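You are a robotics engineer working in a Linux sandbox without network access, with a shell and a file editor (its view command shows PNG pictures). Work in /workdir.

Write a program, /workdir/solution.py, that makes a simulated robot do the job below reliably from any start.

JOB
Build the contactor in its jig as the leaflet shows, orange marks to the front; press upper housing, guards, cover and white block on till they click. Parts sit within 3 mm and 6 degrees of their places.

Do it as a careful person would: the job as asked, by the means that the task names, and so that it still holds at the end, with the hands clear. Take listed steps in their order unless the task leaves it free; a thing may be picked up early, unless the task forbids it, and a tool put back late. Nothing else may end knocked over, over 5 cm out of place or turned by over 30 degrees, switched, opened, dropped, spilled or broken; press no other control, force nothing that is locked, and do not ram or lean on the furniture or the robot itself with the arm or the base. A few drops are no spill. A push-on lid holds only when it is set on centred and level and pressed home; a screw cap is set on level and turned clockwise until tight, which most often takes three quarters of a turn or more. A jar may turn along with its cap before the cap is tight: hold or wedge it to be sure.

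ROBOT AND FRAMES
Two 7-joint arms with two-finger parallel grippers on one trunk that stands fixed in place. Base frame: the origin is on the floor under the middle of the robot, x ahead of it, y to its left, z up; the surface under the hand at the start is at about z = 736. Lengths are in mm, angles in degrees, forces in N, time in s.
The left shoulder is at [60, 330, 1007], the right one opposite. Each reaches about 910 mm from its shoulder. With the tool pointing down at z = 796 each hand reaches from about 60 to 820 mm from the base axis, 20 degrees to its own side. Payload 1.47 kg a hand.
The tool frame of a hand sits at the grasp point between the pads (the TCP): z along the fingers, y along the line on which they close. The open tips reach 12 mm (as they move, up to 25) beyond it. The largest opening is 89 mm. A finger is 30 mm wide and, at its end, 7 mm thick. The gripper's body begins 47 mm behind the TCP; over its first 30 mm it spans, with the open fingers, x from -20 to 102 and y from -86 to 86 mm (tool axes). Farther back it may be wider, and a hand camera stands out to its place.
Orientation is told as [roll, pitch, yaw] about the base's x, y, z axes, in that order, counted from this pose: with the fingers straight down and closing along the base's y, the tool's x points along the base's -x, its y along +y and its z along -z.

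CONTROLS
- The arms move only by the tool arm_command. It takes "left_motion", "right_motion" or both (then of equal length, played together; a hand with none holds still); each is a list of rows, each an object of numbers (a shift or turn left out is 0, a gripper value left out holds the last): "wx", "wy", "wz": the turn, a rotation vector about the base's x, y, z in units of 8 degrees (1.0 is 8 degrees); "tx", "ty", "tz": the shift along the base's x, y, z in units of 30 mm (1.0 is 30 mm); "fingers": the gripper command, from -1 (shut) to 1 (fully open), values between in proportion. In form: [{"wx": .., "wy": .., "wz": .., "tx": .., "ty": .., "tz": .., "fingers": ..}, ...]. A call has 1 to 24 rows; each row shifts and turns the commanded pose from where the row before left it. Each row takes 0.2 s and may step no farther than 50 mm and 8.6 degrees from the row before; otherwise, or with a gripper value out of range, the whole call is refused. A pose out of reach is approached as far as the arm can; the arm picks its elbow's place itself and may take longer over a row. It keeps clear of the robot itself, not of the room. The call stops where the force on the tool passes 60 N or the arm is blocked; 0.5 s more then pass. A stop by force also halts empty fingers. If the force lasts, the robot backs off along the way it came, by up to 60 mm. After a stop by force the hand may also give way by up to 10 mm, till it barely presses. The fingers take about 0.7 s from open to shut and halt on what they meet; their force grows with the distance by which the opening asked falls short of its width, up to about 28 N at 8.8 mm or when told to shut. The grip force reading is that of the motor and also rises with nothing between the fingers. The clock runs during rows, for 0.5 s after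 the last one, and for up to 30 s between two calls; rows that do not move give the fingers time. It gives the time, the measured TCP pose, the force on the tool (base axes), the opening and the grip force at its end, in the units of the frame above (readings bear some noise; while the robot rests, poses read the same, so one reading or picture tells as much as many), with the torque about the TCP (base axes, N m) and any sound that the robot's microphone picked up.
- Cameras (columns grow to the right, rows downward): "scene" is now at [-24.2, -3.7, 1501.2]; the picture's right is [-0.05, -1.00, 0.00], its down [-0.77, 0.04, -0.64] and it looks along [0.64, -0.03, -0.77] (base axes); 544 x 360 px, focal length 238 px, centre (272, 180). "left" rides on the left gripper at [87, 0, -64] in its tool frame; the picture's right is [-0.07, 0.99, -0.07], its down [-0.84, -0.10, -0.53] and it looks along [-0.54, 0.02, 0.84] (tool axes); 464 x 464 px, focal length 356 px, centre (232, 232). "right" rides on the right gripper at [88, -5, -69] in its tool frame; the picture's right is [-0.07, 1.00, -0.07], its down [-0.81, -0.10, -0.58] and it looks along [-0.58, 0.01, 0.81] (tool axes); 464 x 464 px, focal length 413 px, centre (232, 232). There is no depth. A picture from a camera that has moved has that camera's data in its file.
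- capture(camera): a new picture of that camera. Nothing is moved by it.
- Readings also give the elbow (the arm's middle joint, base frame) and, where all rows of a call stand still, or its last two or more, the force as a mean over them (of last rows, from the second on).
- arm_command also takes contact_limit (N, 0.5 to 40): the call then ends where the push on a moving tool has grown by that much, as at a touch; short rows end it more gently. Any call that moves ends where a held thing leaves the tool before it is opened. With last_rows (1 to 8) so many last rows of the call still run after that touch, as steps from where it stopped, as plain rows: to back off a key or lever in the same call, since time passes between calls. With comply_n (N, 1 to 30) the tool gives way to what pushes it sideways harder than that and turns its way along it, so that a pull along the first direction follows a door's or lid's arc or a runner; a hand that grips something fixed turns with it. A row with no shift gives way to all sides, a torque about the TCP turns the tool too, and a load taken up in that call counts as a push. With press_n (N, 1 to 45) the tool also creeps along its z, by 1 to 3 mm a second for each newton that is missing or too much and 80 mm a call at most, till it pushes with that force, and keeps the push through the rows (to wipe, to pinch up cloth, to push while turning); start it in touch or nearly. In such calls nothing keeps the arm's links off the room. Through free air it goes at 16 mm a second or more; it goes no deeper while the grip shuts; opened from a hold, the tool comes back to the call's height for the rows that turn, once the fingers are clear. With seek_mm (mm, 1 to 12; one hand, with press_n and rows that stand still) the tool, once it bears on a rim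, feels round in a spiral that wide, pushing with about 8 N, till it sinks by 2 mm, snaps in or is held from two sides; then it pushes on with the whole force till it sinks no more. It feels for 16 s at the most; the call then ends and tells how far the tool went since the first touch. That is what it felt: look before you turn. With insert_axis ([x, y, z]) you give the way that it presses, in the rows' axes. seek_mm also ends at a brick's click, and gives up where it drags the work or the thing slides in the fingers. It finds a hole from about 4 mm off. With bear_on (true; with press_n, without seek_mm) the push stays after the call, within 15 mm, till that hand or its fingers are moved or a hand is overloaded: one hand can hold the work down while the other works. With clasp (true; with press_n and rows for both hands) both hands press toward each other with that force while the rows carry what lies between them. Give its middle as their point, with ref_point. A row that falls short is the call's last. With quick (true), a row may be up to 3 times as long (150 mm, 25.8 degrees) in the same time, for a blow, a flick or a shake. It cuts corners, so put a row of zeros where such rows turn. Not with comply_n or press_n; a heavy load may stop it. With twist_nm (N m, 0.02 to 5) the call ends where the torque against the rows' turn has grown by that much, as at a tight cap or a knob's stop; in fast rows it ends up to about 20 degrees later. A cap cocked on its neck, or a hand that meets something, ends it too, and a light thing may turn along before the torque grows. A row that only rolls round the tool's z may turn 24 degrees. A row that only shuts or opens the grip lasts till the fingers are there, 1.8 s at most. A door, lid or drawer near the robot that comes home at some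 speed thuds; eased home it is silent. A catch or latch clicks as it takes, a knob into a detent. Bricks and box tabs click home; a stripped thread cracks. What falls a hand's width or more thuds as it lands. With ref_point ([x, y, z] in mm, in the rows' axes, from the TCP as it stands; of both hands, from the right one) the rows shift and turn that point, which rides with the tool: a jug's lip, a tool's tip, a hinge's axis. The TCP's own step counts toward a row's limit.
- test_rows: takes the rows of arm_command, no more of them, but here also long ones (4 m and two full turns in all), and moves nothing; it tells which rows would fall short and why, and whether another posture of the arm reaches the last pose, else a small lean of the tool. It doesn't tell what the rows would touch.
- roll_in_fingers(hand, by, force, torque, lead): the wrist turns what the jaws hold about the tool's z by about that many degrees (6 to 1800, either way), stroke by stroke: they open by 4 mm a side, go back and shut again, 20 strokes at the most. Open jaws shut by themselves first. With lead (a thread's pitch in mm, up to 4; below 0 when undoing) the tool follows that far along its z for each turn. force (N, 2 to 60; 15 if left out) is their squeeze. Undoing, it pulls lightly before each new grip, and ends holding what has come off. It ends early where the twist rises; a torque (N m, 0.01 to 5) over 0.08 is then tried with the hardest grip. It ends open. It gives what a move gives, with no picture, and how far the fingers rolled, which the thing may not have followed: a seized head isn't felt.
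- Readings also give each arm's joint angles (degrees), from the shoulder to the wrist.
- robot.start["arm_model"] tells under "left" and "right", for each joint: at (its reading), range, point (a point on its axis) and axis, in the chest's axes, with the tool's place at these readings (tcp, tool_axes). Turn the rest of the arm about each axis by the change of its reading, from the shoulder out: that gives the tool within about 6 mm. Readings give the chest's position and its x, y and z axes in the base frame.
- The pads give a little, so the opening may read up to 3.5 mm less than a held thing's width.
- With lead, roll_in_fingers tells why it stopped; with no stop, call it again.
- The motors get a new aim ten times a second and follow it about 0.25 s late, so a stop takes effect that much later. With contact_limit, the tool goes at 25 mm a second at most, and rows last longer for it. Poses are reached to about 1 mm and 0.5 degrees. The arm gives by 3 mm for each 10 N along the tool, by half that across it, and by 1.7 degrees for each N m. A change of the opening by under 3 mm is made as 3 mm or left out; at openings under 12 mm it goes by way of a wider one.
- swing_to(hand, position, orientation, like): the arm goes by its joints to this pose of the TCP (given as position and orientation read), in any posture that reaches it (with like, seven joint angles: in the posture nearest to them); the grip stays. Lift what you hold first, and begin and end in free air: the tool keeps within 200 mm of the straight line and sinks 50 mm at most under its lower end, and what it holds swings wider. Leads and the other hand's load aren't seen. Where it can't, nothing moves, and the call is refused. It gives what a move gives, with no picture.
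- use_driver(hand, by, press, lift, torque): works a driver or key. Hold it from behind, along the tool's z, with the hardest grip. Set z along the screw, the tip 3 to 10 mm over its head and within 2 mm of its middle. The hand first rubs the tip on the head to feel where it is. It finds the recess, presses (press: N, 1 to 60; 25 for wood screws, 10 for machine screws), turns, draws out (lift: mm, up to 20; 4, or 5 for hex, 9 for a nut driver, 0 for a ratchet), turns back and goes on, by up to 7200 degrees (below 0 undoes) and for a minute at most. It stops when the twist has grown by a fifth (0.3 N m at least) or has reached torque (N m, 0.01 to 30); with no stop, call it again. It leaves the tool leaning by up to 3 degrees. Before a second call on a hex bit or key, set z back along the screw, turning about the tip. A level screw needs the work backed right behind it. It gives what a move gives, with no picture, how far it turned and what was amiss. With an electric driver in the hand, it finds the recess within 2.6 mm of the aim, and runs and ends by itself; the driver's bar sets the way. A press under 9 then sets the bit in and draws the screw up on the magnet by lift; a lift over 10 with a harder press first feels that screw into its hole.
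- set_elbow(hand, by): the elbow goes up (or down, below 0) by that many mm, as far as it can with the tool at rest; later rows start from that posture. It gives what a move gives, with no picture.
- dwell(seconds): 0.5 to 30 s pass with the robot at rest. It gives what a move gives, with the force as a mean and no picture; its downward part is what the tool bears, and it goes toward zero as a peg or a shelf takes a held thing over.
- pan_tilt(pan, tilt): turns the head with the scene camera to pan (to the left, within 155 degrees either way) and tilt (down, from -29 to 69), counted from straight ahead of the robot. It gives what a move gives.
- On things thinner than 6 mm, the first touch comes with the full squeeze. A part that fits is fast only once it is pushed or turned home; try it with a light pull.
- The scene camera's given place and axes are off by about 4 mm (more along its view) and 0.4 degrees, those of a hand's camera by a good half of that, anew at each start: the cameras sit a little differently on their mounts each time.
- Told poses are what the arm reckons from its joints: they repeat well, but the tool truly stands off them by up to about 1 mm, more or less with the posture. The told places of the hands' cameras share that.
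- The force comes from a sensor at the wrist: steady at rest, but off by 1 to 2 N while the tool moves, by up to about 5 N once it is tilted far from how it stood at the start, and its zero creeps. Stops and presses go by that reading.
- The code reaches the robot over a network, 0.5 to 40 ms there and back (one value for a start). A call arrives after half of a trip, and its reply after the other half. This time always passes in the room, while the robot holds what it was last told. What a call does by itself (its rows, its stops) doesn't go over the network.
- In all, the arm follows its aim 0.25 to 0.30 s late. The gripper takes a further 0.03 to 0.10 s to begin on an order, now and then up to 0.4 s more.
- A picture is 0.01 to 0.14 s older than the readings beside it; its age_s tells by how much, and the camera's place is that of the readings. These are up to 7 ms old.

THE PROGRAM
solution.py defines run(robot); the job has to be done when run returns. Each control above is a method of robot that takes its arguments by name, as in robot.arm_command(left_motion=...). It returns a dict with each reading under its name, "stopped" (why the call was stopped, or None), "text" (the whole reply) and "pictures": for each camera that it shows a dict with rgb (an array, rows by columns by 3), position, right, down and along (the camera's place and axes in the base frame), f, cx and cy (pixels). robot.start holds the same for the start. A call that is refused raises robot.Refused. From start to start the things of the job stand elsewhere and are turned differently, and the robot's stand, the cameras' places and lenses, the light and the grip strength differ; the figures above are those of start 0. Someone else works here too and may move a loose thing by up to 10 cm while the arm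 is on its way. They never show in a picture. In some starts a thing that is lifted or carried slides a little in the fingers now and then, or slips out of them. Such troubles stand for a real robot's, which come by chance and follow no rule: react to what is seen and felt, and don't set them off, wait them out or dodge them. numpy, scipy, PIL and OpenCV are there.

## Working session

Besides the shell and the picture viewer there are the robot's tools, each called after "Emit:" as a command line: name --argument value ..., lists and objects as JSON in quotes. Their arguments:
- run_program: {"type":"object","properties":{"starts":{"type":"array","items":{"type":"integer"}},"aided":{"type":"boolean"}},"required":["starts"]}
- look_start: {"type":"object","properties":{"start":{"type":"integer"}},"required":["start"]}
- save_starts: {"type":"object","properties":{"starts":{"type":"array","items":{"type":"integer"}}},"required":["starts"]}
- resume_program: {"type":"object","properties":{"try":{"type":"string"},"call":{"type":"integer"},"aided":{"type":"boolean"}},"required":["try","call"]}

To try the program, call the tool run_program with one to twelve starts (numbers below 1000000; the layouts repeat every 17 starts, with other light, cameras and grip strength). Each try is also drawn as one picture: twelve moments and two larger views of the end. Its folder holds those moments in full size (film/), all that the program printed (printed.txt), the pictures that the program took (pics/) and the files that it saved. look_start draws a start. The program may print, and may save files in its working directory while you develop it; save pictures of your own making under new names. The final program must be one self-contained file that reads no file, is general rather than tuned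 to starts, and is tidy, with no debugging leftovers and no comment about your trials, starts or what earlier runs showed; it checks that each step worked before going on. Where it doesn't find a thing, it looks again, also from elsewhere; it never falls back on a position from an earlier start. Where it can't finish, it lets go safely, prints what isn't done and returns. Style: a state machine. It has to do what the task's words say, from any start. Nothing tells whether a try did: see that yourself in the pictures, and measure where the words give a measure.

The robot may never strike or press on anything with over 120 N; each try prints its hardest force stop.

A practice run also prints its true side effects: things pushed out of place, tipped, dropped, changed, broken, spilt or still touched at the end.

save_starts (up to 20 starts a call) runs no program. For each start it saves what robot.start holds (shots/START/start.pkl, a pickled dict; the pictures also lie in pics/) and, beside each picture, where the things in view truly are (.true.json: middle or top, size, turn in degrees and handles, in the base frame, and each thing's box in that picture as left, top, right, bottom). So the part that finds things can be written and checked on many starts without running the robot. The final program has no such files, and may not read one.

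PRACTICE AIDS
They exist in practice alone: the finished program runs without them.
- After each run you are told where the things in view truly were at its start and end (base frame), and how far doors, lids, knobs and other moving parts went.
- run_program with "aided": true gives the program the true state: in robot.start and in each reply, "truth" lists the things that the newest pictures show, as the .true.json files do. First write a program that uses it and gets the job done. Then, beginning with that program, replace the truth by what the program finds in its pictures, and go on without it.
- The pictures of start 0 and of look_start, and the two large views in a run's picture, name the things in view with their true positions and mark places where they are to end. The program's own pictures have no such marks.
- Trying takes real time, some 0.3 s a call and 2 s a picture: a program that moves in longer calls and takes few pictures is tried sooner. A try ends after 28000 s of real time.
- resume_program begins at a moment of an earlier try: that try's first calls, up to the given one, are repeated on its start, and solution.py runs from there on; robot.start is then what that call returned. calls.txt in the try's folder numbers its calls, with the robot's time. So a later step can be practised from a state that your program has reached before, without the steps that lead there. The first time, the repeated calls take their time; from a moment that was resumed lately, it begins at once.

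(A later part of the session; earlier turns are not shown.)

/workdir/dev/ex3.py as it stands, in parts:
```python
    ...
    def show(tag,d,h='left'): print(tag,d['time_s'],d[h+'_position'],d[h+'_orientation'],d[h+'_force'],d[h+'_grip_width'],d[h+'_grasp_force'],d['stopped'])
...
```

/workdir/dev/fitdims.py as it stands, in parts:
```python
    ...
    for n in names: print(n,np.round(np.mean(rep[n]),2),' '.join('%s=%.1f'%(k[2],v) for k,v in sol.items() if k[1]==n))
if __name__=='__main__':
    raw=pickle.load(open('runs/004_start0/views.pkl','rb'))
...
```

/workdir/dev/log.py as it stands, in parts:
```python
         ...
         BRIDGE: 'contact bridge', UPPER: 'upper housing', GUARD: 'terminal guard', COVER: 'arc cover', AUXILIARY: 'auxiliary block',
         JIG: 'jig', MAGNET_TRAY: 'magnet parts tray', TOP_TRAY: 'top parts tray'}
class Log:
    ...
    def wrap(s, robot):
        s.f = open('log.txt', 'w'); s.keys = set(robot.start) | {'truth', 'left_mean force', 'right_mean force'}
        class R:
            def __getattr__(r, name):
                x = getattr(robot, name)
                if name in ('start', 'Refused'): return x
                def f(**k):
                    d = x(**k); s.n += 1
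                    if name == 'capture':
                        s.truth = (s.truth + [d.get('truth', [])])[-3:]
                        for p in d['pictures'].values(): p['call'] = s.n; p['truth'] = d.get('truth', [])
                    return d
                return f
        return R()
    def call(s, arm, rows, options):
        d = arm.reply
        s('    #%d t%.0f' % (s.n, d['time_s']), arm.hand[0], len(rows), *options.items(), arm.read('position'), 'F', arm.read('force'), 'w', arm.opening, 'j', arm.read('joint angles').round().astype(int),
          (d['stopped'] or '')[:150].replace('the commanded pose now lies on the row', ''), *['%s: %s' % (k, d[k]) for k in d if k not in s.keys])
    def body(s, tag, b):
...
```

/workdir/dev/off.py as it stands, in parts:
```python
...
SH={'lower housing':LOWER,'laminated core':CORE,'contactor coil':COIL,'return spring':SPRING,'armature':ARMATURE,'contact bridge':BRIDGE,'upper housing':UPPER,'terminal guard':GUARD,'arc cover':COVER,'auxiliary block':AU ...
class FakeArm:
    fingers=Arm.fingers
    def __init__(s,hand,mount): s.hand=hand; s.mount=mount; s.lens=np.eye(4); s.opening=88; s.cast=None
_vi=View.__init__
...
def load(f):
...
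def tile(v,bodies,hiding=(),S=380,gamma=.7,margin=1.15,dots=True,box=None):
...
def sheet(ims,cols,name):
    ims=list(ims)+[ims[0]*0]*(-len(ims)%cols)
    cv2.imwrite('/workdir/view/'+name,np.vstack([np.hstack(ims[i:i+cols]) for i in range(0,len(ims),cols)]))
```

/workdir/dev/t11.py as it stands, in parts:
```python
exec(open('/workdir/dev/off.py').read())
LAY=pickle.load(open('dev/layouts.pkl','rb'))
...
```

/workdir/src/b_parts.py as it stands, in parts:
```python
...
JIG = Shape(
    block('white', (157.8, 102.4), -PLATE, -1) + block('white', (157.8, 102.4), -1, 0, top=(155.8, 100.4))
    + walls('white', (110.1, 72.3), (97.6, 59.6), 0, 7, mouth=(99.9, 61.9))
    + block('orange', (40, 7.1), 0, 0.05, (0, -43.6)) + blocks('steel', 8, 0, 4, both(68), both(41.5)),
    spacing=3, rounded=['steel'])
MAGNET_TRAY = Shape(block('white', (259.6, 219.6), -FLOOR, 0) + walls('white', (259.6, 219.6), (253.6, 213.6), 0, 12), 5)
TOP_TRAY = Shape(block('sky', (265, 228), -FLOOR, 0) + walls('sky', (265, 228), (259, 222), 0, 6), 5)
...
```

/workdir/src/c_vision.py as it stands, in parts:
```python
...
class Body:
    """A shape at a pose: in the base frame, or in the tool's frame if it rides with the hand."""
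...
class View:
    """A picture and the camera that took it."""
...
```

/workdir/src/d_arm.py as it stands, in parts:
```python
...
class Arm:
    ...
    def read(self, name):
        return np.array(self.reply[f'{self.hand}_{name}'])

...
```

View /workdir/runs/009_start0/film.png

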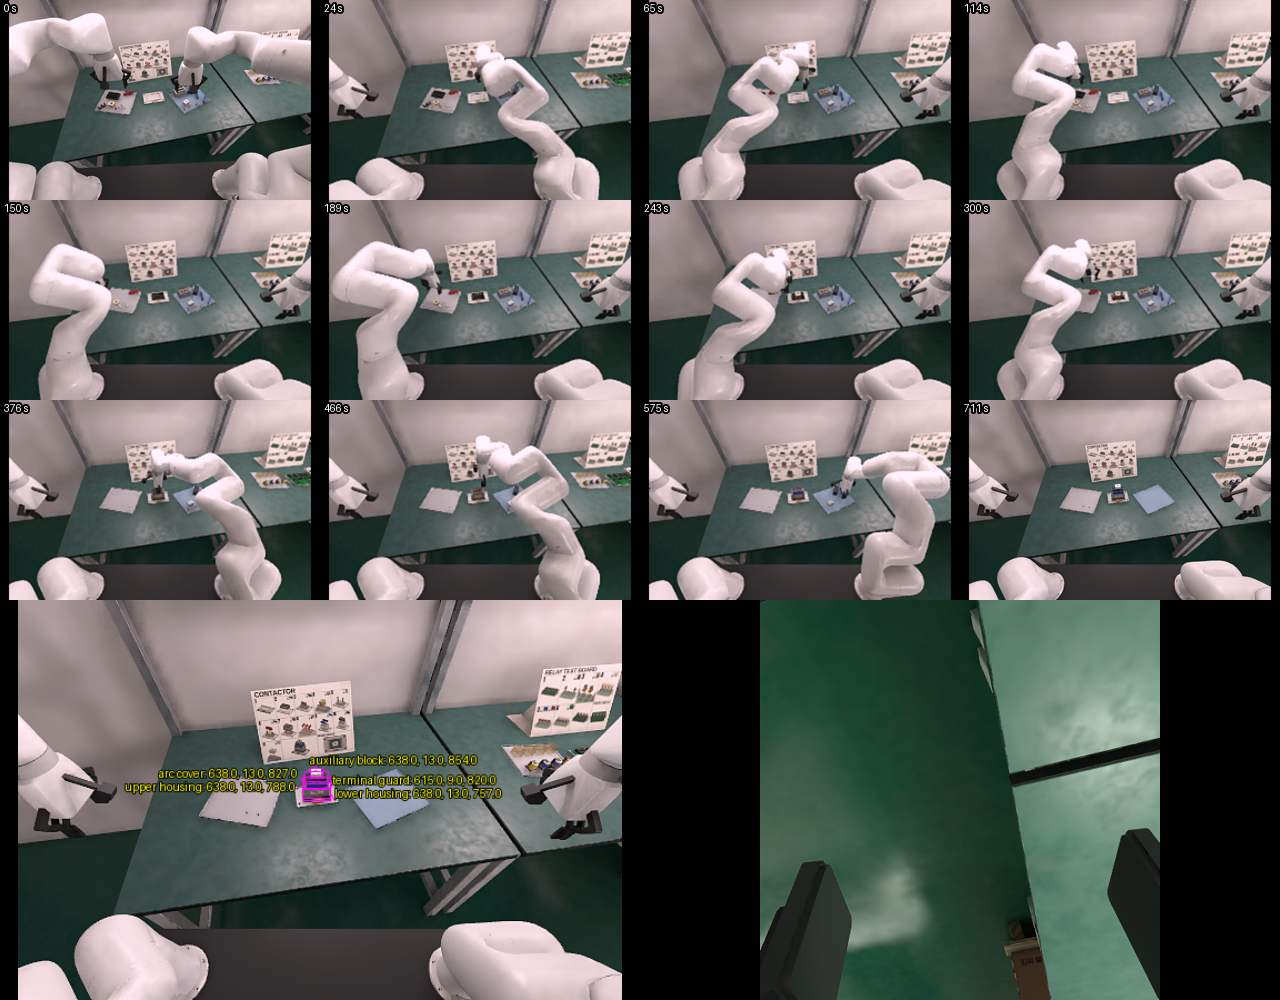

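```bash
cd /workdir; grep -v '^    #' runs/009_start0/log.txt | grep -v '^plan\|^survey' | cut -c1-150 | tr -s ' '
```

```text
touch right -3.62 mark 0.93
jig [637.7 12.8 745. ] -80.70 96.87 0.87 [ 0.1 -1.9 4.3]
touch left -3.62 mark 0.95
jig [637.2 12.8 745. ] -81.06 97.12 0.90 [1. 0.1 6.1]
===== 0 lower housing
close 0.80 0.85 lower housing [660.0, 318.0, 752.0] err [-0.4 -0.3 -0.8] 0.11 tilt 0.00 0
grip 0.14 [-0.2 0.1 0.1]
align 0.67 0.82 [0.2 0.4 0.8] [-0.4 0.3 -0.1] guide [-0.1 -0.6 -0.5]
held lower housing [636.0, 11.0, 774.0] err [-0.5 0.4 -1.2] -0.45 tilt 0.60 0
insert False [ 0.5 0.4 -0.2]
inspect 0.81 [ 0.2 -0.1 0.2] [-0.2 0.1 0.1]
built lower housing [637.0, 13.0, 757.0] err [ 0.1 -0.4 -0.1] -0.12 tilt 0.26 0
===== 1 core
close 0.71 0.80 laminated core [559.0, 378.0, 754.0] err [-0.1 0.1 -0.5] -0.14 tilt 0.00 0
grip 0.02 [ 0.3 -0.6 -0.1]
align 0.50 0.77 [-0.6 0.7 -0.1] [-0.2 -1.5 0.1] guide [-0.4 -0.1 -0.2]
held laminated core [635.0, 11.0, 794.0] err [-0.5 0.2 -0.4] 0.02 tilt 1.61 0
insert True [0.1 0.2 1.8]
inspect 0.62 [-0.3 0.1 1.1] [0.1 0.2 0.1]
built laminated core [637.0, 13.0, 764.0] err [ 0. -0.3 -0.8] 0.00 tilt 0.25 0
===== 2 coil
close 0.68 0.72 contactor coil [574.0, 312.0, 753.0] err [ 0.2 -0.3 -0.6] -0.28 tilt 0.00 0
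grip -0.04 [-0. 0.4 -0.4]
align 0.78 0.57 [-0.4 0.7 0.9] [ 0. -0.1 0.3] guide [0.3 0.3 0. ]
held contactor coil [637.0, 13.0, 802.0] err [-0.6 0.4 -1.5] -0.13 tilt 0.65 1
insert False [-0.5 -0.6 0.4]
inspect 0.84 [-0.2 -0.8 1.1] [-0.3 -0.3 -0. ]
built contactor coil [638.0, 13.0, 773.0] err [-0.5 -0. -1. ] -0.10 tilt 0.38 0
===== 3 spring
close 0.61 0.80 return spring [531.0, 275.0, 763.0] err [ 0.6 0.9 -0.9] 13.59 tilt 0.00 0
grip -0.08 [ 0.8 -0.6 0.9]
align 0.50 0.62 [0.3 0.8 0. ] [-0.7 -0.9 0. ] guide [0.8 0.9 0. ]
held return spring [631.0, 51.0, 819.0] err [ 0.7 -0.8 -1.1] 14.92 tilt 0.96 1
insert False [0.2 0.4 1.3]
inspect 0.67 [-1.5 -0.7 0. ] [-1. 1.1 0. ]
built return spring [632.0, 49.0, 773.0] err [ 0.1 -0.2 -2.4] 14.70 tilt 1.47 0
===== 4 spring
close 0.70 0.79 return spring [545.0, 233.0, 763.0] err [ 0.3 1. -1.5] -5.74 tilt 0.00 0
grip -0.08 [-0.3 0.1 0.5]
align 0.29 0.67 [-0.1 0.2 0.1] [-0.1 -1.1 -0. ] guide [-1.3 -0.6 0.1]
held return spring [643.0, -23.0, 827.0] err [-0.5 0.7 -1.7] -5.22 tilt 0.72 1
insert False [-0.8 -0.7 0.4]
inspect 0.62 [-2.4 -2.1 0.2] [-1.3 1.2 -0.1]
built return spring [644.0, -23.0, 773.0] err [ 0.7 -0.5 -2.2] -5.18 tilt 1.74 0
===== 5 armature
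close 0.67 0.80 armature [675.0, 203.0, 758.0] err [ 0.2 -0.2 -0.3] 0.07 tilt 0.00 0
grip 0.09 [ 0.2 -0.2 -1.1]
align 0.75 0.68 [0.4 0.3 0.2] [0.1 0.5 0.1] guide [0.6 0. 0.2]
held armature [638.0, 13.0, 824.0] err [-0.8 0.3 -0.7] 0.10 tilt 0.52 0
insert True [-0.6 -0.6 2. ]
inspect 0.71 [-0. -0.7 2.4] [-0.4 -0.2 0.1]
built armature [638.0, 13.0, 801.0] err [-0. -0.1 -0.5] 0.02 tilt 0.47 0
===== 6 upper housing
close 0.71 0.74 upper housing [667.0, -189.0, 766.0] err [-0.7 0.3 -1.3] 0.15 tilt 0.00 0
grip 0.21 [0.5 0.2 1.1]
align 0.79 0.54 [-1.1 0.6 1.4] [ 0.1 -0. 0.1] guide [1.5 0.6 0. ]
held upper housing [638.0, 13.0, 855.0] err [ 0.4 -1.6 -2.6] 0.24 tilt 0.09 0
insert False [-0.1 0.3 -0. ]
pressed [-0.6 1.1 -0.1]
top [0.3 0.2 2.5]
top pressed [0.7 0.3 0.8]
top after [ 7.6 1.3 -3. ]
inspect 0.72 [-1.1 -1.3 0.1] [-0.3 0.2 0.1]
built upper housing [637.0, 13.0, 788.0] err [-0.1 -0.7 -0.9] 0.16 tilt 0.40 0
===== 7 contact bridge
close 0.73 0.69 contact bridge [541.0, -247.0, 746.0] err [ 0.3 0.1 -0.1] 0.35 tilt 0.00 0
grip 0.34 [-0. -0.2 -0.1]
align 0.61 0.53 [0.2 0. 0.2] [-0.3 -1.4 -0. ] guide [ 0.7 0.4 -0. ]
held contact bridge [643.0, -10.0, 835.0] err [ 0.1 -0.3 -0.5] 0.20 tilt 1.22 0
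insert False [-0.1 -1.2 2.1]
inspect 0.57 [ 0.8 -0.5 2. ] [ 0. -0.7 -0.3]
built contact bridge [642.0, -9.0, 816.0] err [-0.6 0.3 0.3] -0.09 tilt 0.65 0
===== 8 contact bridge
close 0.74 0.70 contact bridge [559.0, -300.0, 746.0] err [-0.7 0.5 -0.1] -0.32 tilt 0.00 0
grip 0.34 [-0. 0.1 -0.2]
align 0.32 0.53 [ 0.5 -0. 0.3] [-0.2 -1.8 -0. ] guide [ 0.8 0. -0. ]
held contact bridge [638.0, 12.0, 839.0] err [-0.6 0.1 -0. ] 0.02 tilt 1.78 0
insert True [-0.5 -1. 2.3]
inspect 0.60 [ 0.1 -0.5 1.9] [-0. -0.7 -0.2]
built contact bridge [638.0, 14.0, 816.0] err [-0.3 0.4 0.2] 0.02 tilt 0.71 0
===== 9 contact bridge
close 0.76 0.73 contact bridge [523.0, -205.0, 746.0] err [-0.5 0.4 -0.3] 0.11 tilt 0.00 0
grip 0.34 [0.6 0.7 0.7]
align 0.29 0.54 [ 0.9 -0.2 0.5] [-0.1 -2.5 -0.2] guide [ 0.5 0. -0. ]
held contact bridge [633.0, 36.0, 838.0] err [ 0.5 -0.8 0.5] 0.31 tilt 2.70 0
insert True [-1.6 -0.1 3. ]
inspect 0.62 [-0.5 0.2 2. ] [-0.4 -0.2 -0.5]
built contact bridge [633.0, 37.0, 816.0] err [0.2 0.2 0.4] -0.27 tilt 0.43 0
===== 10 guard
close 0.85 0.90 terminal guard [604.0, -370.0, 750.0] err [0.1 0. 0. ] 0.09 tilt 0.00 0
grip 0.73 [ 0.3 0.2 -0.1]
align 0.67 0.81 [0.2 0.1 0.7] [ 0.1 -2.5 0.3] guide [-0.6 -1. -0.6]
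held terminal guard [613.0, 9.0, 845.0] err [ 0.7 0.2 -0.3] -0.22 tilt 2.86 0
insert False [-0.2 0.4 0.6]
pressed [-0.2 1.7 0.3]
top [-0.6 0.2 0.8]
top pressed [0.3 0.5 0.4]
top after [0.6 0.2 0.8]
inspect 0.86 [-0.3 1.6 0.1] [-0.5 0.4 0.1]
built terminal guard [615.0, 9.0, 820.0] err [-0.3 0.4 -1.1] 0.25 tilt 0.69 0
===== 11 guard
close 0.88 0.89 terminal guard [644.0, -321.0, 750.0] err [-0.2 0. -0.2] 0.20 tilt 0.00 0
grip 0.73 [ 0.3 -0.3 0.7]
align 0.58 0.64 [ 1.1 -0.3 0.2] [ 0.9 -0.8 0.5] guide [-0.1 0.9 -0.2]
held terminal guard [659.0, 17.0, 852.0] err [ 0.7 -0. 0.1] -0.20 tilt 1.12 0
insert True [0. 0.4 7.7]
pressed [-0.3 2.4 1.2]
top [ 0.7 -0.3 0.9]
top pressed [9.2 1.2 0.7]
top after [0.7 0.2 0.7]
inspect 0.86 [0.4 0.9 0.3] [-0.3 0.5 0.1]
built terminal guard [661.0, 16.0, 820.0] err [-0.1 0.3 -0.9] 0.30 tilt 0.62 0
===== 12 cover
close 0.60 0.71 arc cover [700.0, -285.0, 758.0] err [-0.4 -0.2 -1.3] -0.37 tilt 0.00 0
grip 0.33 [ 0.3 -0.5 -0.3]
align 0.72 0.69 [-1. 0.4 1.2] [0.1 0.1 0.1] guide [ 1.7 0.8 -0. ]
held arc cover [637.0, 14.0, 861.0] err [ 0.3 -1.3 -2.2] 0.02 tilt 0.02 0
insert False [0.1 0.8 0.6]
pressed [-0.6 1.6 0.1]
top [0.5 0.3 2.5]
top pressed [ 2. 1. -3.5]
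top after [ 0.4 0.4 -0.8]
inspect 0.71 [-1.5 -0.8 0.4] [-0.2 0.8 -0.3]
built arc cover [637.0, 13.0, 827.0] err [-0.1 -0.5 -0.6] -0.21 tilt 0.77 0
===== 13 white block
close 0.75 0.79 auxiliary block [572.0, -223.0, 751.0] err [ 0.1 -0.4 -0. ] 0.49 tilt 0.00 0
grip 0.33 [ 0.3 -0.1 -0.6]
align 0.53 0.75 [1.1 0.2 0.5] [ 0.3 0.9 -0.1] guide [ 0.9 0.2 -0.2]
held auxiliary block [636.0, 13.0, 867.0] err [ 0.2 0.4 -0.8] -0.14 tilt 1.30 0
insert True [-0.9 0.3 2.7]
pressed [-1.8 2. 2. ]
top [0.3 0. 2.6]
top pressed [3.3 1.1 1.5]
top after [3.2 0.9 1.3]
inspect 0.73 [-1.4 0.9 1.1] [-0.5 -0.1 -0.4]
built auxiliary block [638.0, 13.0, 854.0] err [ 0.1 0.1 -0.9] -0.48 tilt 0.48 0
cpu 72.65
```

```bash
cd /workdir && python - <<'EOF'
import pickle
s=pickle.load(open('dev/sol.pkl','rb'))
for h in('left','right'): print(h,[round(float(s['cam',h,i]),2) for i in range(6)])
EOF
f() { tr -s ' ' | sed "s/the force on the tool changed by as much as was asked.*/TOUCH/; s/('contact_limit', /cl(/; s/ j \[[^]]*\]//" | cut -c1-200; }
grep -B2 '^touch' runs/009_start0/log.txt | f; awk '/===== 6/,/===== 7/' runs/009_start0/log.txt | tail -n +14 | f;  grep -h -i 'sound\|click\|press_n' runs/009_start0/log.txt | f
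```

```text
left [-0.28, 0.27, 3.32, -0.07, 0.16, 0.03]
right [-0.04, -1.47, 0.87, -0.17, -0.04, 0.11]
 #11 t26 r 5 [636.5 11.8 784.3] F [ 0. -0.2 0.3] w 17.70 right joints allow a turn about the tool's z of: [90.0, -300.0]
 #12 t30 r 23 cl(3) [636.7 11. 770.5] F [-0.1 -0.1 0.5] w 17.70 stopped in row 17 (right hand): TOUCH
touch right -3.62 mark 0.93
--
 #26 t72 l 7 [638.2 12.2 783.9] F [ 0.2 0. -0.1] w 18.00 left joints allow a turn about the tool's z of: [320.0, -70.0]
 #27 t76 l 23 cl(3) [638.6 12. 770.5] F [0.3 0.3 0.4] w 18.00 stopped in row 16 (left hand): TOUCH
touch left -3.62 mark 0.95
 #185 t358 r 3 [637.8 12.9 873.9] F [ 0.8 -0.2 -0.4] w 56.40 right joints allow a turn about the tool's z of: [260.0, -110.0]
align 0.79 0.54 [-1.1 0.6 1.4] [ 0.1 -0. 0.1] guide [1.5 0.6 0. ]
held upper housing [638.0, 13.0, 855.0] err [ 0.4 -1.6 -2.6] 0.24 tilt 0.09 0
 #187 t362 r 15 cl(5) [637.7 12.4 823. ] F [ 0.5 -0.4 -0.6] w 56.40 right joints allow a turn about the tool's z of: [260.0, -120.0]
 #188 t363 r 2 [637.6 13.3 824.8] F [ 0.4 -0.5 -0.6] w 56.40 right joints allow a turn about the tool's z of: [260.0, -120.0]
 #189 t366 r 16 cl(6) [637.9 13.3 808.5] F [-1. -1.5 4.2] w 56.40 right joints allow a turn about the tool's z of: [260.0, -120.0]
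insert False [-0.1 0.3 -0. ]
 #190 t368 r 6 ('press_n', 20) [638.6 13.8 808.4] F [-7.4 -4.7 19.9] w 56.40 right joints allow a turn about the tool's z of: [260.0, -120.0]
pressed [-0.6 1.1 -0.1]
 #191 t370 r 2 [638.5 13.6 808.6] F [ 0.4 -0.4 0.2] w 61.50 right joints allow a turn about the tool's z of: [260.0, -120.0]
 #192 t372 r 5 [637.7 13.1 823.8] F [ 0.5 -0.1 -0.2] w 61.50 right joints allow a turn about the tool's z of: [260.0, -120.0]
 #193 t373 r 4 [638.4 11.8 852.1] F [ 0.6 -0.4 0. ] w 41.70 right joints allow a turn about the tool's z of: [260.0, -110.0]
 #194 t376 r 17 cl(4) [638.5 11.8 839.8] F [ 0.4 -0.3 0.6] w 41.70 stopped in row 12 (right hand): TOUCH
top [0.3 0.2 2.5]
 #195 t378 r 6 ('press_n', 45) [638.9 11.9 838.1] F [-17.8 -11.6 41.5] w 41.70 right joints allow a turn about the tool's z of: [270.0, -120.0] heard: snap
top pressed [0.7 0.3 0.8]
 #196 t379 r 2 [646.2 12.9 833.8] F [ 6.2 -0.6 19.6] w 41.70 right joints allow a turn about the tool's z of: [260.0, -120.0]
 #197 t380 r 17 cl(4) [645.8 12.9 834.3] F [-0.6 -1.4 1.6] w 42.80 stopped in row 4 (right hand): TOUCH
top after [ 7.6 1.3 -3. ]
 #198 t382 r 2 [639.1 11.5 856.8] F [ 0.7 -0.2 0.2] w 42.30 right joints allow a turn about the tool's z of: [260.0, -120.0]
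 #199 t383 r 3 [635.8 43.8 883.6] F [ 0.4 -0.4 0.2] w 88.70 right joints allow a turn about the tool's z of: [260.0, -120.0]
 #201 t386 r 14 [669.6 13.5 884.1] F [ 0.6 -0.4 -0.1] w 88.40 right joints allow a turn about the tool's z of: [170.0, -200.0]
inspect 0.72 [-1.1 -1.3 0.1] [-0.3 0.2 0.1]
built upper housing [637.0, 13.0, 788.0] err [-0.1 -0.7 -0.9] 0.16 tilt 0.40 0
===== 7 contact bridge
 #190 t368 r 6 ('press_n', 20) [638.6 13.8 808.4] F [-7.4 -4.7 19.9] w 56.40 right joints allow a turn about the tool's z of: [260.0, -120.0]
 #195 t378 r 6 ('press_n', 45) [638.9 11.9 838.1] F [-17.8 -11.6 41.5] w 41.70 right joints allow a turn about the tool's z of: [270.0, -120.0] heard: snap
 #290 t539 r 6 ('press_n', 20) [613.6 9.3 834.7] F [-5.9 -5.3 19.8] w 76.00 right joints allow a turn about the tool's z of: [180.0, -220.0]
 #295 t550 r 6 ('press_n', 45) [613.3 9.5 855.1] F [-19.4 -12.8 43.4] w 0.00 right joints allow a turn about the tool's z of: [260.0, -120.0]
 #321 t588 r 6 ('press_n', 20) [661. 16.8 834.4] F [-4. -3.2 19.8] w 76.00 right joints allow a turn about the tool's z of: [170.0, -210.0] heard: snap
 #326 t600 r 6 ('press_n', 45) [669.1 17.9 855.4] F [ 0.3 -2.9 37. ] w 0.00 right joints allow a turn about the tool's z of: [260.0, -120.0]
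 #353 t641 r 6 ('press_n', 20) [638.7 13.4 858.8] F [-5.5 -4. 20.3] w 35.20 right joints allow a turn about the tool's z of: [260.0, -120.0]
 #358 t651 r 6 ('press_n', 45) [639.9 12.4 866.2] F [-11.9 -8. 35.5] w 34.30 right joints allow a turn about the tool's z of: [260.0, -120.0] heard: snap
 #383 t689 r 6 ('press_n', 20) [638.5 13. 878.2] F [-4.6 -1.8 19.5] w 29.20 right joints allow a turn about the tool's z of: [260.0, -120.0]
 #388 t698 r 6 ('press_n', 45) [640.7 12.6 889.9] F [-9.2 -8. 38.9] w 0.00 right joints allow a turn about the tool's z of: [260.0, -120.0] heard: snap, pop
```

```bash
cd /workdir && f() { tr -s ' ' | sed "s/the force on the tool changed by as much as was asked[^:]*got/TOUCH/; s/('contact_limit', /cl(/; s/ j \[[^]]*\]//" | cut -c1-200; }
grep '^touch\|^jig\|spring' runs/009_start5/log.txt | f;  awk '/===== 3/,/===== 5/' runs/009_start5/log.txt | f | cut -c1-120; grep -h -i 'sound\|click\|press_n' runs/009_start5/log.txt | f
```

```text
touch left -1.85 mark 0.91
jig [624.8 -44.5 752.9] -95.79 93.16 0.88 [-0.4 -0.3 2.2]
touch right -1.67 mark 0.91
jig [623.8 -45.8 752.6] -95.41 94.28 0.85 [-2.4 0.4 2.6]
survey 0.68 0.00 return spring [656.0, -253.0, 769.0] err [1.5 0.8 0.1] -14.71 tilt 0.00 0
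survey 0.68 0.00 return spring [632.0, -187.0, 769.0] err [1.3 1.7 0.1] 1.44 tilt 0.00 0
===== 3 spring
close 0.78 0.63 return spring [632.0, -187.0, 769.0] err [0.6 1.1 0.5] 1.25 tilt 0.00 0
held return spring [629.0, -11.0, 824.0] err [1.9 0.7 0.4] 2.47 tilt 2.86 1
built return spring [628.0, -10.0, 779.0] err [ 1.2 0.8 -0.2] 3.58 tilt 1.60 0
===== 4 spring
close 0.72 0.74 return spring [656.0, -253.0, 769.0] err [0.7 0.9 0.3] -14.54 tilt 0.00 0
held return spring [621.0, -79.0, 835.0] err [ 1. 2.6 -0.3] -13.66 tilt 0.61 1
built return spring [628.0, -10.0, 779.0] err [ -4.4 -65.7 -0.5] 3.82 tilt 2.95 0
===== 3 spring
 #104 t227 r 6 [ 659.5 -177.6 875.8] F [-0.1 -0.1 -0.2] w 88.70 right joints allow a turn about the tool's z of: [190.0,
 #106 t230 r 14 [ 642.4 -213.2 875.3] F [-0.2 -0.1 -0.1] w 88.70 right joints allow a turn about the tool's z of: [100.0
close 0.78 0.63 return spring [632.0, -187.0, 769.0] err [0.6 1.1 0.5] 1.25 tilt 0.00 0
plan 13.7 grip 0.0 10.12 24.12 [ 0. 0. -1. 0. 0. 56.7]
 #108 t232 r 2 [ 632.4 -187.5 855.7] F [-0.1 -0.2 0. ] w 23.90 right joints allow a turn about the tool's z of: [100.0, 
 #109 t234 r 8 cl(5) [ 632.6 -187. 821.9] F [-0.3 -0.1 -0.1] w 23.90 right joints allow a turn about the tool's z of: [1
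 #110 t235 r 2 [ 632.6 -187. 821.9] F [-0.2 -0.1 -0.1] w 23.90 right joints allow a turn about the tool's z of: [100.0, 
 #111 t236 r 2 [ 631.2 -187. 821.7] F [-0.1 -0.1 0.1] w 23.90 right joints allow a turn about the tool's z of: [100.0, -
 #112 t237 r 2 [ 631.3 -187. 821.7] F [-0.1 -0.2 0. ] w 23.90 right joints allow a turn about the tool's z of: [100.0, -
 #113 t239 r 8 cl(5) [ 631.2 -187.1 802.9] F [-0.2 0. -0.1] w 23.90 right joints allow a turn about the tool's z of: [10
 #114 t240 r 2 [ 631.3 -187. 803.1] F [ 0.1 -0.1 0.3] w 9.70 right joints allow a turn about the tool's z of: [100.0, -3
grip -0.42 [-0. 0.5 0.7]
 #115 t242 r 3 [ 631.7 -187. 828. ] F [-0.2 0. -0.3] w 9.70 right joints allow a turn about the tool's z of: [100.0, -31
 #116 t247 r 24 [629.8 -10.8 858.1] F [-0.3 -0.3 -0.2] w 9.70 right joints allow a turn about the tool's z of: [250.0, -
 #117 t248 r 1 [629.8 -10.9 857.8] F [-0.3 -0.3 -0.2] w 9.70 right joints allow a turn about the tool's z of: [250.0, -1
align 0.56 0.44 [-1.5 0.4 -0. ] [-0.3 -2.7 -0. ] guide [0.4 0.4 0.1]
held return spring [629.0, -11.0, 824.0] err [1.9 0.7 0.4] 2.47 tilt 2.86 1
 #119 t250 r 8 cl(5) [629.4 -13.2 835.3] F [-0.2 -0.2 -0.2] w 9.70 right joints allow a turn about the tool's z of: [260
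 #120 t251 r 2 [628. -12. 836.6] F [ 0. -0.1 -0.2] w 9.70 right joints allow a turn about the tool's z of: [260.0, -130.
 #121 t256 r 23 cl(6) [628.6 -12.2 812.2] F [-2.1 -1. 4.8] w 9.70 right joints allow a turn about the tool's z of: [260.
insert False [0.5 0.6 0.2]
 #122 t258 r 2 [628.5 -12.4 812.2] F [-0.3 0. 0. ] w 14.80 right joints allow a turn about the tool's z of: [260.0, -140
 #123 t259 r 5 [628.4 -12.5 839.7] F [-0.2 -0.2 -0.3] w 14.80 right joints allow a turn about the tool's z of: [260.0, -
 #124 t261 r 4 [623.1 15.9 882.8] F [-0.1 -0.3 -0.2] w 88.70 right joints allow a turn about the tool's z of: [250.0, -1
 #126 t264 r 14 [657.3 -5.7 882.3] F [-0.1 -0.1 -0.1] w 88.70 right joints allow a turn about the tool's z of: [160.0, -
inspect 0.65 [-1. -0.4 0.2] [-1.2 1.1 -0.1]
built return spring [628.0, -10.0, 779.0] err [ 1.2 0.8 -0.2] 3.58 tilt 1.60 0
===== 4 spring
 #128 t267 r 8 [ 684.2 -256.1 876.1] F [-0.4 0.1 0. ] w 88.70 right joints allow a turn about the tool's z of: [170.0, -
 #130 t270 r 14 [ 653.5 -281.3 876.1] F [-0.3 -0.2 -0.1] w 88.70 right joints allow a turn about the tool's z of: [90.0,
close 0.72 0.74 return spring [656.0, -253.0, 769.0] err [0.7 0.9 0.3] -14.54 tilt 0.00 0
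plan 13.5 grip 0.5 10.12 24.12 [ 0.1 0. -1. -2.2 0. 56.7]
 #132 t271 r 2 [ 655. -254.4 856. ] F [-0.3 -0.4 -0.2] w 23.90 right joints allow a turn about the tool's z of: [90.0, -
 #133 t274 r 8 cl(5) [ 655.2 -254.9 823.3] F [-0.4 -0.1 0. ] w 23.90 right joints allow a turn about the tool's z of: [9
 #134 t274 r 2 [ 655.1 -255. 823.5] F [-0.3 -0.1 -0.1] w 23.90 right joints allow a turn about the tool's z of: [90.0, -
 #135 t276 r 2 [ 654.9 -255.4 822.1] F [-0.4 -0.2 -0.2] w 23.90 right joints allow a turn about the tool's z of: [90.0, 
 #136 t278 r 8 cl(5) [ 654.4 -255.8 802.9] F [ 0. -0.4 0.1] w 23.90 right joints allow a turn about the tool's z of: [90
 #137 t279 r 2 [ 654.3 -256. 802.8] F [-0.3 -0.4 0. ] w 10.40 right joints allow a turn about the tool's z of: [90.0, -3
grip 0.28 [0.6 0.2 0.3]
 #138 t280 r 3 [ 653.6 -255.7 827.9] F [-0.3 -0.2 -0.2] w 10.40 right joints allow a turn about the tool's z of: [90.0, 
 #139 t282 r 10 [621.1 -82.4 868.2] F [-0.2 -0.3 -0.2] w 10.40 right joints allow a turn about the tool's z of: [90.0, -
align 0.38 0.53 [-2.1 0.2 0. ] [ 0.5 -0.4 -0.1] guide [-0.2 -0.8 0.2]
held return spring [621.0, -79.0, 835.0] err [ 1. 2.6 -0.3] -13.66 tilt 0.61 1
 #141 t285 r 10 cl(5) [621.2 -83.9 838.3] F [-0.1 -0.1 0.1] w 10.40 right joints allow a turn about the tool's z of: [90
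 #142 t286 r 2 [621.1 -84. 837.4] F [-0.3 -0.2 -0.2] w 10.40 right joints allow a turn about the tool's z of: [90.0, -32
 #143 t287 r 2 [621.1 -84. 837.5] F [-0.4 -0.3 -0.1] w 10.40 right joints allow a turn about the tool's z of: [90.0, -32
 #144 t288 r 2 [621.1 -85. 836.3] F [-0.3 -0.1 0. ] w 10.40 right joints allow a turn about the tool's z of: [90.0, -320
 #145 t291 r 23 cl(6) [622.6 -85.1 831.7] F [-0.3 -0.2 0.6] w 10.40 stopped in row 9 (right hand): the force on the tool
insert True [-0.8 -1.3 19.6]
 #146 t292 r 2 [621.5 -84.9 831.6] F [-0.2 -0.2 -0.1] w 15.20 right joints allow a turn about the tool's z of: [90.0, -3
 #147 t293 r 5 [622.2 -84.4 861.8] F [-0.1 -0.3 -0.2] w 15.20 right joints allow a turn about the tool's z of: [90.0, -3
 #148 t294 r 3 [ 625.7 -106.5 884.5] F [-0.2 -0.3 -0.1] w 88.70 right joints allow a turn about the tool's z of: [90.0, 
 #150 t298 r 14 [647.5 -73.2 884.5] F [-0.3 -0.2 0. ] w 88.70 right joints allow a turn about the tool's z of: [170.0, -
inspect 0.01 [ 1.9 -1.9 -0.1] [-1.3 2.7 -0. ]
built return spring [628.0, -10.0, 779.0] err [ -4.4 -65.7 -0.5] 3.82 tilt 2.95 0
===== 5 armature
 #197 t376 l 6 ('press_n', 20) [625.7 -43.9 816.4] F [-6.8 1.7 19.5] w 54.30 left joints allow a turn about the tool's z of: [300.0, -80.0]
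 #202 t387 l 6 ('press_n', 45) [625.8 -46.7 819.1] F [-9.5 3.8 26.4] w 54.30 left joints allow a turn about the tool's z of: [300.0, -80.0]
 #295 t537 l 6 ('press_n', 20) [602. -43. 840.] F [-5.8 4.2 19.8] w 72.80 left joints allow a turn about the tool's z of: [220.0, -170.0]
 #300 t549 l 6 ('press_n', 45) [602.1 -43. 859.5] F [-18.2 8.6 42.3] w 0.00 left joints allow a turn about the tool's z of: [300.0, -80.0] heard: snap
 #323 t584 l 6 ('press_n', 20) [649.5 -47.5 839.1] F [-3.8 4.1 19.9] w 72.80 left joints allow a turn about the tool's z of: [210.0, -160.0] heard: snap
 #328 t596 l 6 ('press_n', 45) [653. -48. 859.] F [-1.2 4.1 39.3] w 0.00 left joints allow a turn about the tool's z of: [300.0, -70.0]
 #355 t638 l 6 ('press_n', 20) [625.4 -45.3 861.6] F [-6.1 3.8 20.1] w 33.60 left joints allow a turn about the tool's z of: [300.0, -80.0] heard: snap
 #360 t648 l 6 ('press_n', 45) [626.3 -47. 872.5] F [-13.1 7.7 40.7] w 23.60 left joints allow a turn about the tool's z of: [300.0, -80.0]
 #385 t692 l 6 ('press_n', 20) [626.3 -43.3 880.9] F [-7.4 7.5 18.9] w 27.90 left joints allow a turn about the tool's z of: [300.0, -80.0] heard: snap
 #390 t702 l 6 ('press_n', 45) [629.2 -47.1 892.4] F [-9.5 6.5 41.4] w 0.00 left joints allow a turn about the tool's z of: [300.0, -70.0]
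```

```bash
cd /workdir && sed -n 78,108p runs/006_start0/printed.txt | cut -d' ' -f1-10 | cut -c1-60 | paste - - | head -20; sed -i "s/'left_mean force', 'right_mean force'}/'left_mean force', 'right_mean force'} | {h + \" joints allow a turn about the tool's z of\" for h in ('left', 'right')}/; s/(d\['stopped'\] or '')\[:150\].replace('the commanded pose now lies on the row', '')/('TOUCH' if 'as much as was asked' in (d['stopped'] or '') else d['stopped'] or '')/" dev/log.py
grep -h heard runs/009_start*/log.txt | grep -v press_n | tr -s ' ' | cut -c1-90,150-
cat > dev/show.py <<'EOF'
exec(open('/workdir/dev/off.py').read())
ALL=dict(SH,jig=JIG); ALL['magnet parts tray']=MAGNET_TRAY; ALL['top parts tray']=TOP_TRAY
def kept(f):
    d=pickle.load(open(f,'rb')); vs=[]; a=None
    for pic,mount,lens,cast,off,op in d['views']:
        a=a or FakeArm('x',mount); a.lens,a.cast,a.offset,a.opening=lens,cast,off,op; vs.append(View(pic,a)); vs[-1].truth=pic.get('truth',[])
    B=lambda L:[Body(ALL[n],p,s,r) for n,p,s,r in L]
    return vs,B(d['bodies']),B(d['hiding']),d
if __name__=='__main__' and sys.argv[0].endswith('show.py'):
    # usage: show.py size cols dots pattern...
    S,cols,dots=map(int,sys.argv[1:4]); ims=[]
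    for pat in sys.argv[4:]:
        for f in sorted(glob.glob('/workdir/runs/'+pat+'*.pkl')):
            vs,B,H,d=kept(f)
            for v in vs:
                im=tile(v,B,H,S=S,dots=dots,margin=1.15 if len(B)>1 else 1.5); cv2.putText(im,f.split('start')[1][:-4]+' %d'%d['step'],(3,14),0,.5,(0,255,255),1); ims.append(im)
    sheet(ims,cols,'a.png')
EOF
sed -i 's/s.cast=None/s.cast=None; s.offset=np.zeros(3)/' dev/off.py; python dev/show.py 380 5 1 '009_start5/k*align'
```

```text
still 70.6 [450.1, 100.5, 800.0] [0.1, 0.2, 89.7] [0.1, 0.0,	still 71.3 [450.1, 100.5, 800.0] [0.1, 0.2, 89.7] [0.2, 0.1,
still 72.1 [450.1, 100.5, 800.0] [0.1, 0.2, 89.7] [0.2, 0.0,	dx0.2 72.8 [450.1, 100.5, 800.0] [0.1, 0.2, 89.7] [0.1, 0.0,
   73.6 [450.1, 100.5, 800.0] [0.1, 0.2, 89.7]	dx0.2 74.3 [450.1, 100.5, 800.0] [0.1, 0.2, 89.7] [0.1, 0.0,
   75.1 [450.1, 100.5, 800.0] [0.1, 0.2, 89.7]	dx0.2 75.8 [450.1, 100.5, 800.0] [0.1, 0.2, 89.7] [0.1, -0.1
   76.6 [450.1, 100.5, 800.0] [0.1, 0.2, 89.7]	dx0.5 77.3 [451.4, 100.5, 800.1] [0.1, 0.2, 89.7] [0.1, 0.1,
   78.1 [451.4, 100.5, 800.2] [0.1, 0.2, 89.7]	dx0.5 78.8 [451.4, 100.5, 800.2] [0.1, 0.2, 89.7] [0.1, 0.0,
   79.6 [451.4, 100.5, 800.2] [0.1, 0.2, 89.7]	dx-0.5 80.3 [451.4, 100.5, 800.2] [0.1, 0.2, 89.7] [0.0, 0.0
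   81.1 [451.4, 100.5, 800.2] [0.1, 0.2, 89.7]	dx-0.5 81.8 [450.5, 100.5, 800.0] [0.1, 0.2, 89.7] [-0.3, -0
   82.6 [450.3, 100.5, 800.0] [0.1, 0.3, 89.7]	dx1 83.3 [451.2, 100.4, 800.1] [0.1, 0.2, 89.7] [0.0, 0.1,
   84.1 [451.2, 100.4, 800.2] [0.1, 0.2, 89.7]	dx1 84.8 [452.6, 100.2, 800.0] [0.1, 0.3, 89.7] [0.2, 0.0,
   85.6 [452.6, 100.3, 800.0] [0.1, 0.2, 89.7]	dx-1 86.3 [451.7, 100.5, 800.1] [0.1, 0.2, 89.7] [0.1, -0.1,
   87.1 [451.7, 100.5, 800.1] [0.1, 0.2, 89.7]	dx3 87.8 [454.7, 99.9, 800.2] [0.1, 0.3, 89.7] [0.2, -0.1,
   88.6 [454.7, 100.0, 800.1] [0.1, 0.2, 89.7]	dx-3 89.3 [451.9, 100.5, 800.1] [0.1, 0.2, 89.7] [0.2, 0.0,
   90.1 [451.9, 100.4, 800.0] [0.1, 0.2, 89.7]	dx10 90.8 [462.0, 99.9, 799.6] [0.1, 0.2, 89.7] [0.2, 0.0,
   91.6 [461.7, 100.1, 799.9] [0.1, 0.3, 89.7]	dx-10 92.4 [451.7, 100.6, 799.8] [0.0, 0.2, 89.7] [0.2, 0.1,
   93.1 [451.7, 100.4, 799.9] [0.1, 0.2, 89.7]	
 #289 t537 r 10 ('contact_limit', 6) [612.4 9.1 835. ] F [ 1.6 -0.5 3.9] w 76.00 j [ 40 42 z of: [180.0, -210.0] heard: snap
 #389 t700 r 2 [640.1 12.3 889.4] F [ 1.5 -1.6 29.3] w 0.00 j [ 23 47 13 63 -10 71 -64] ri.0] heard: snap
 #294 t536 l 10 ('contact_limit', 6) [600.4 -42.1 840.3] F [-0.8 0.5 3.9] w 72.80 j [ 59 4s z of: [210.0, -170.0] heard: snap
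```

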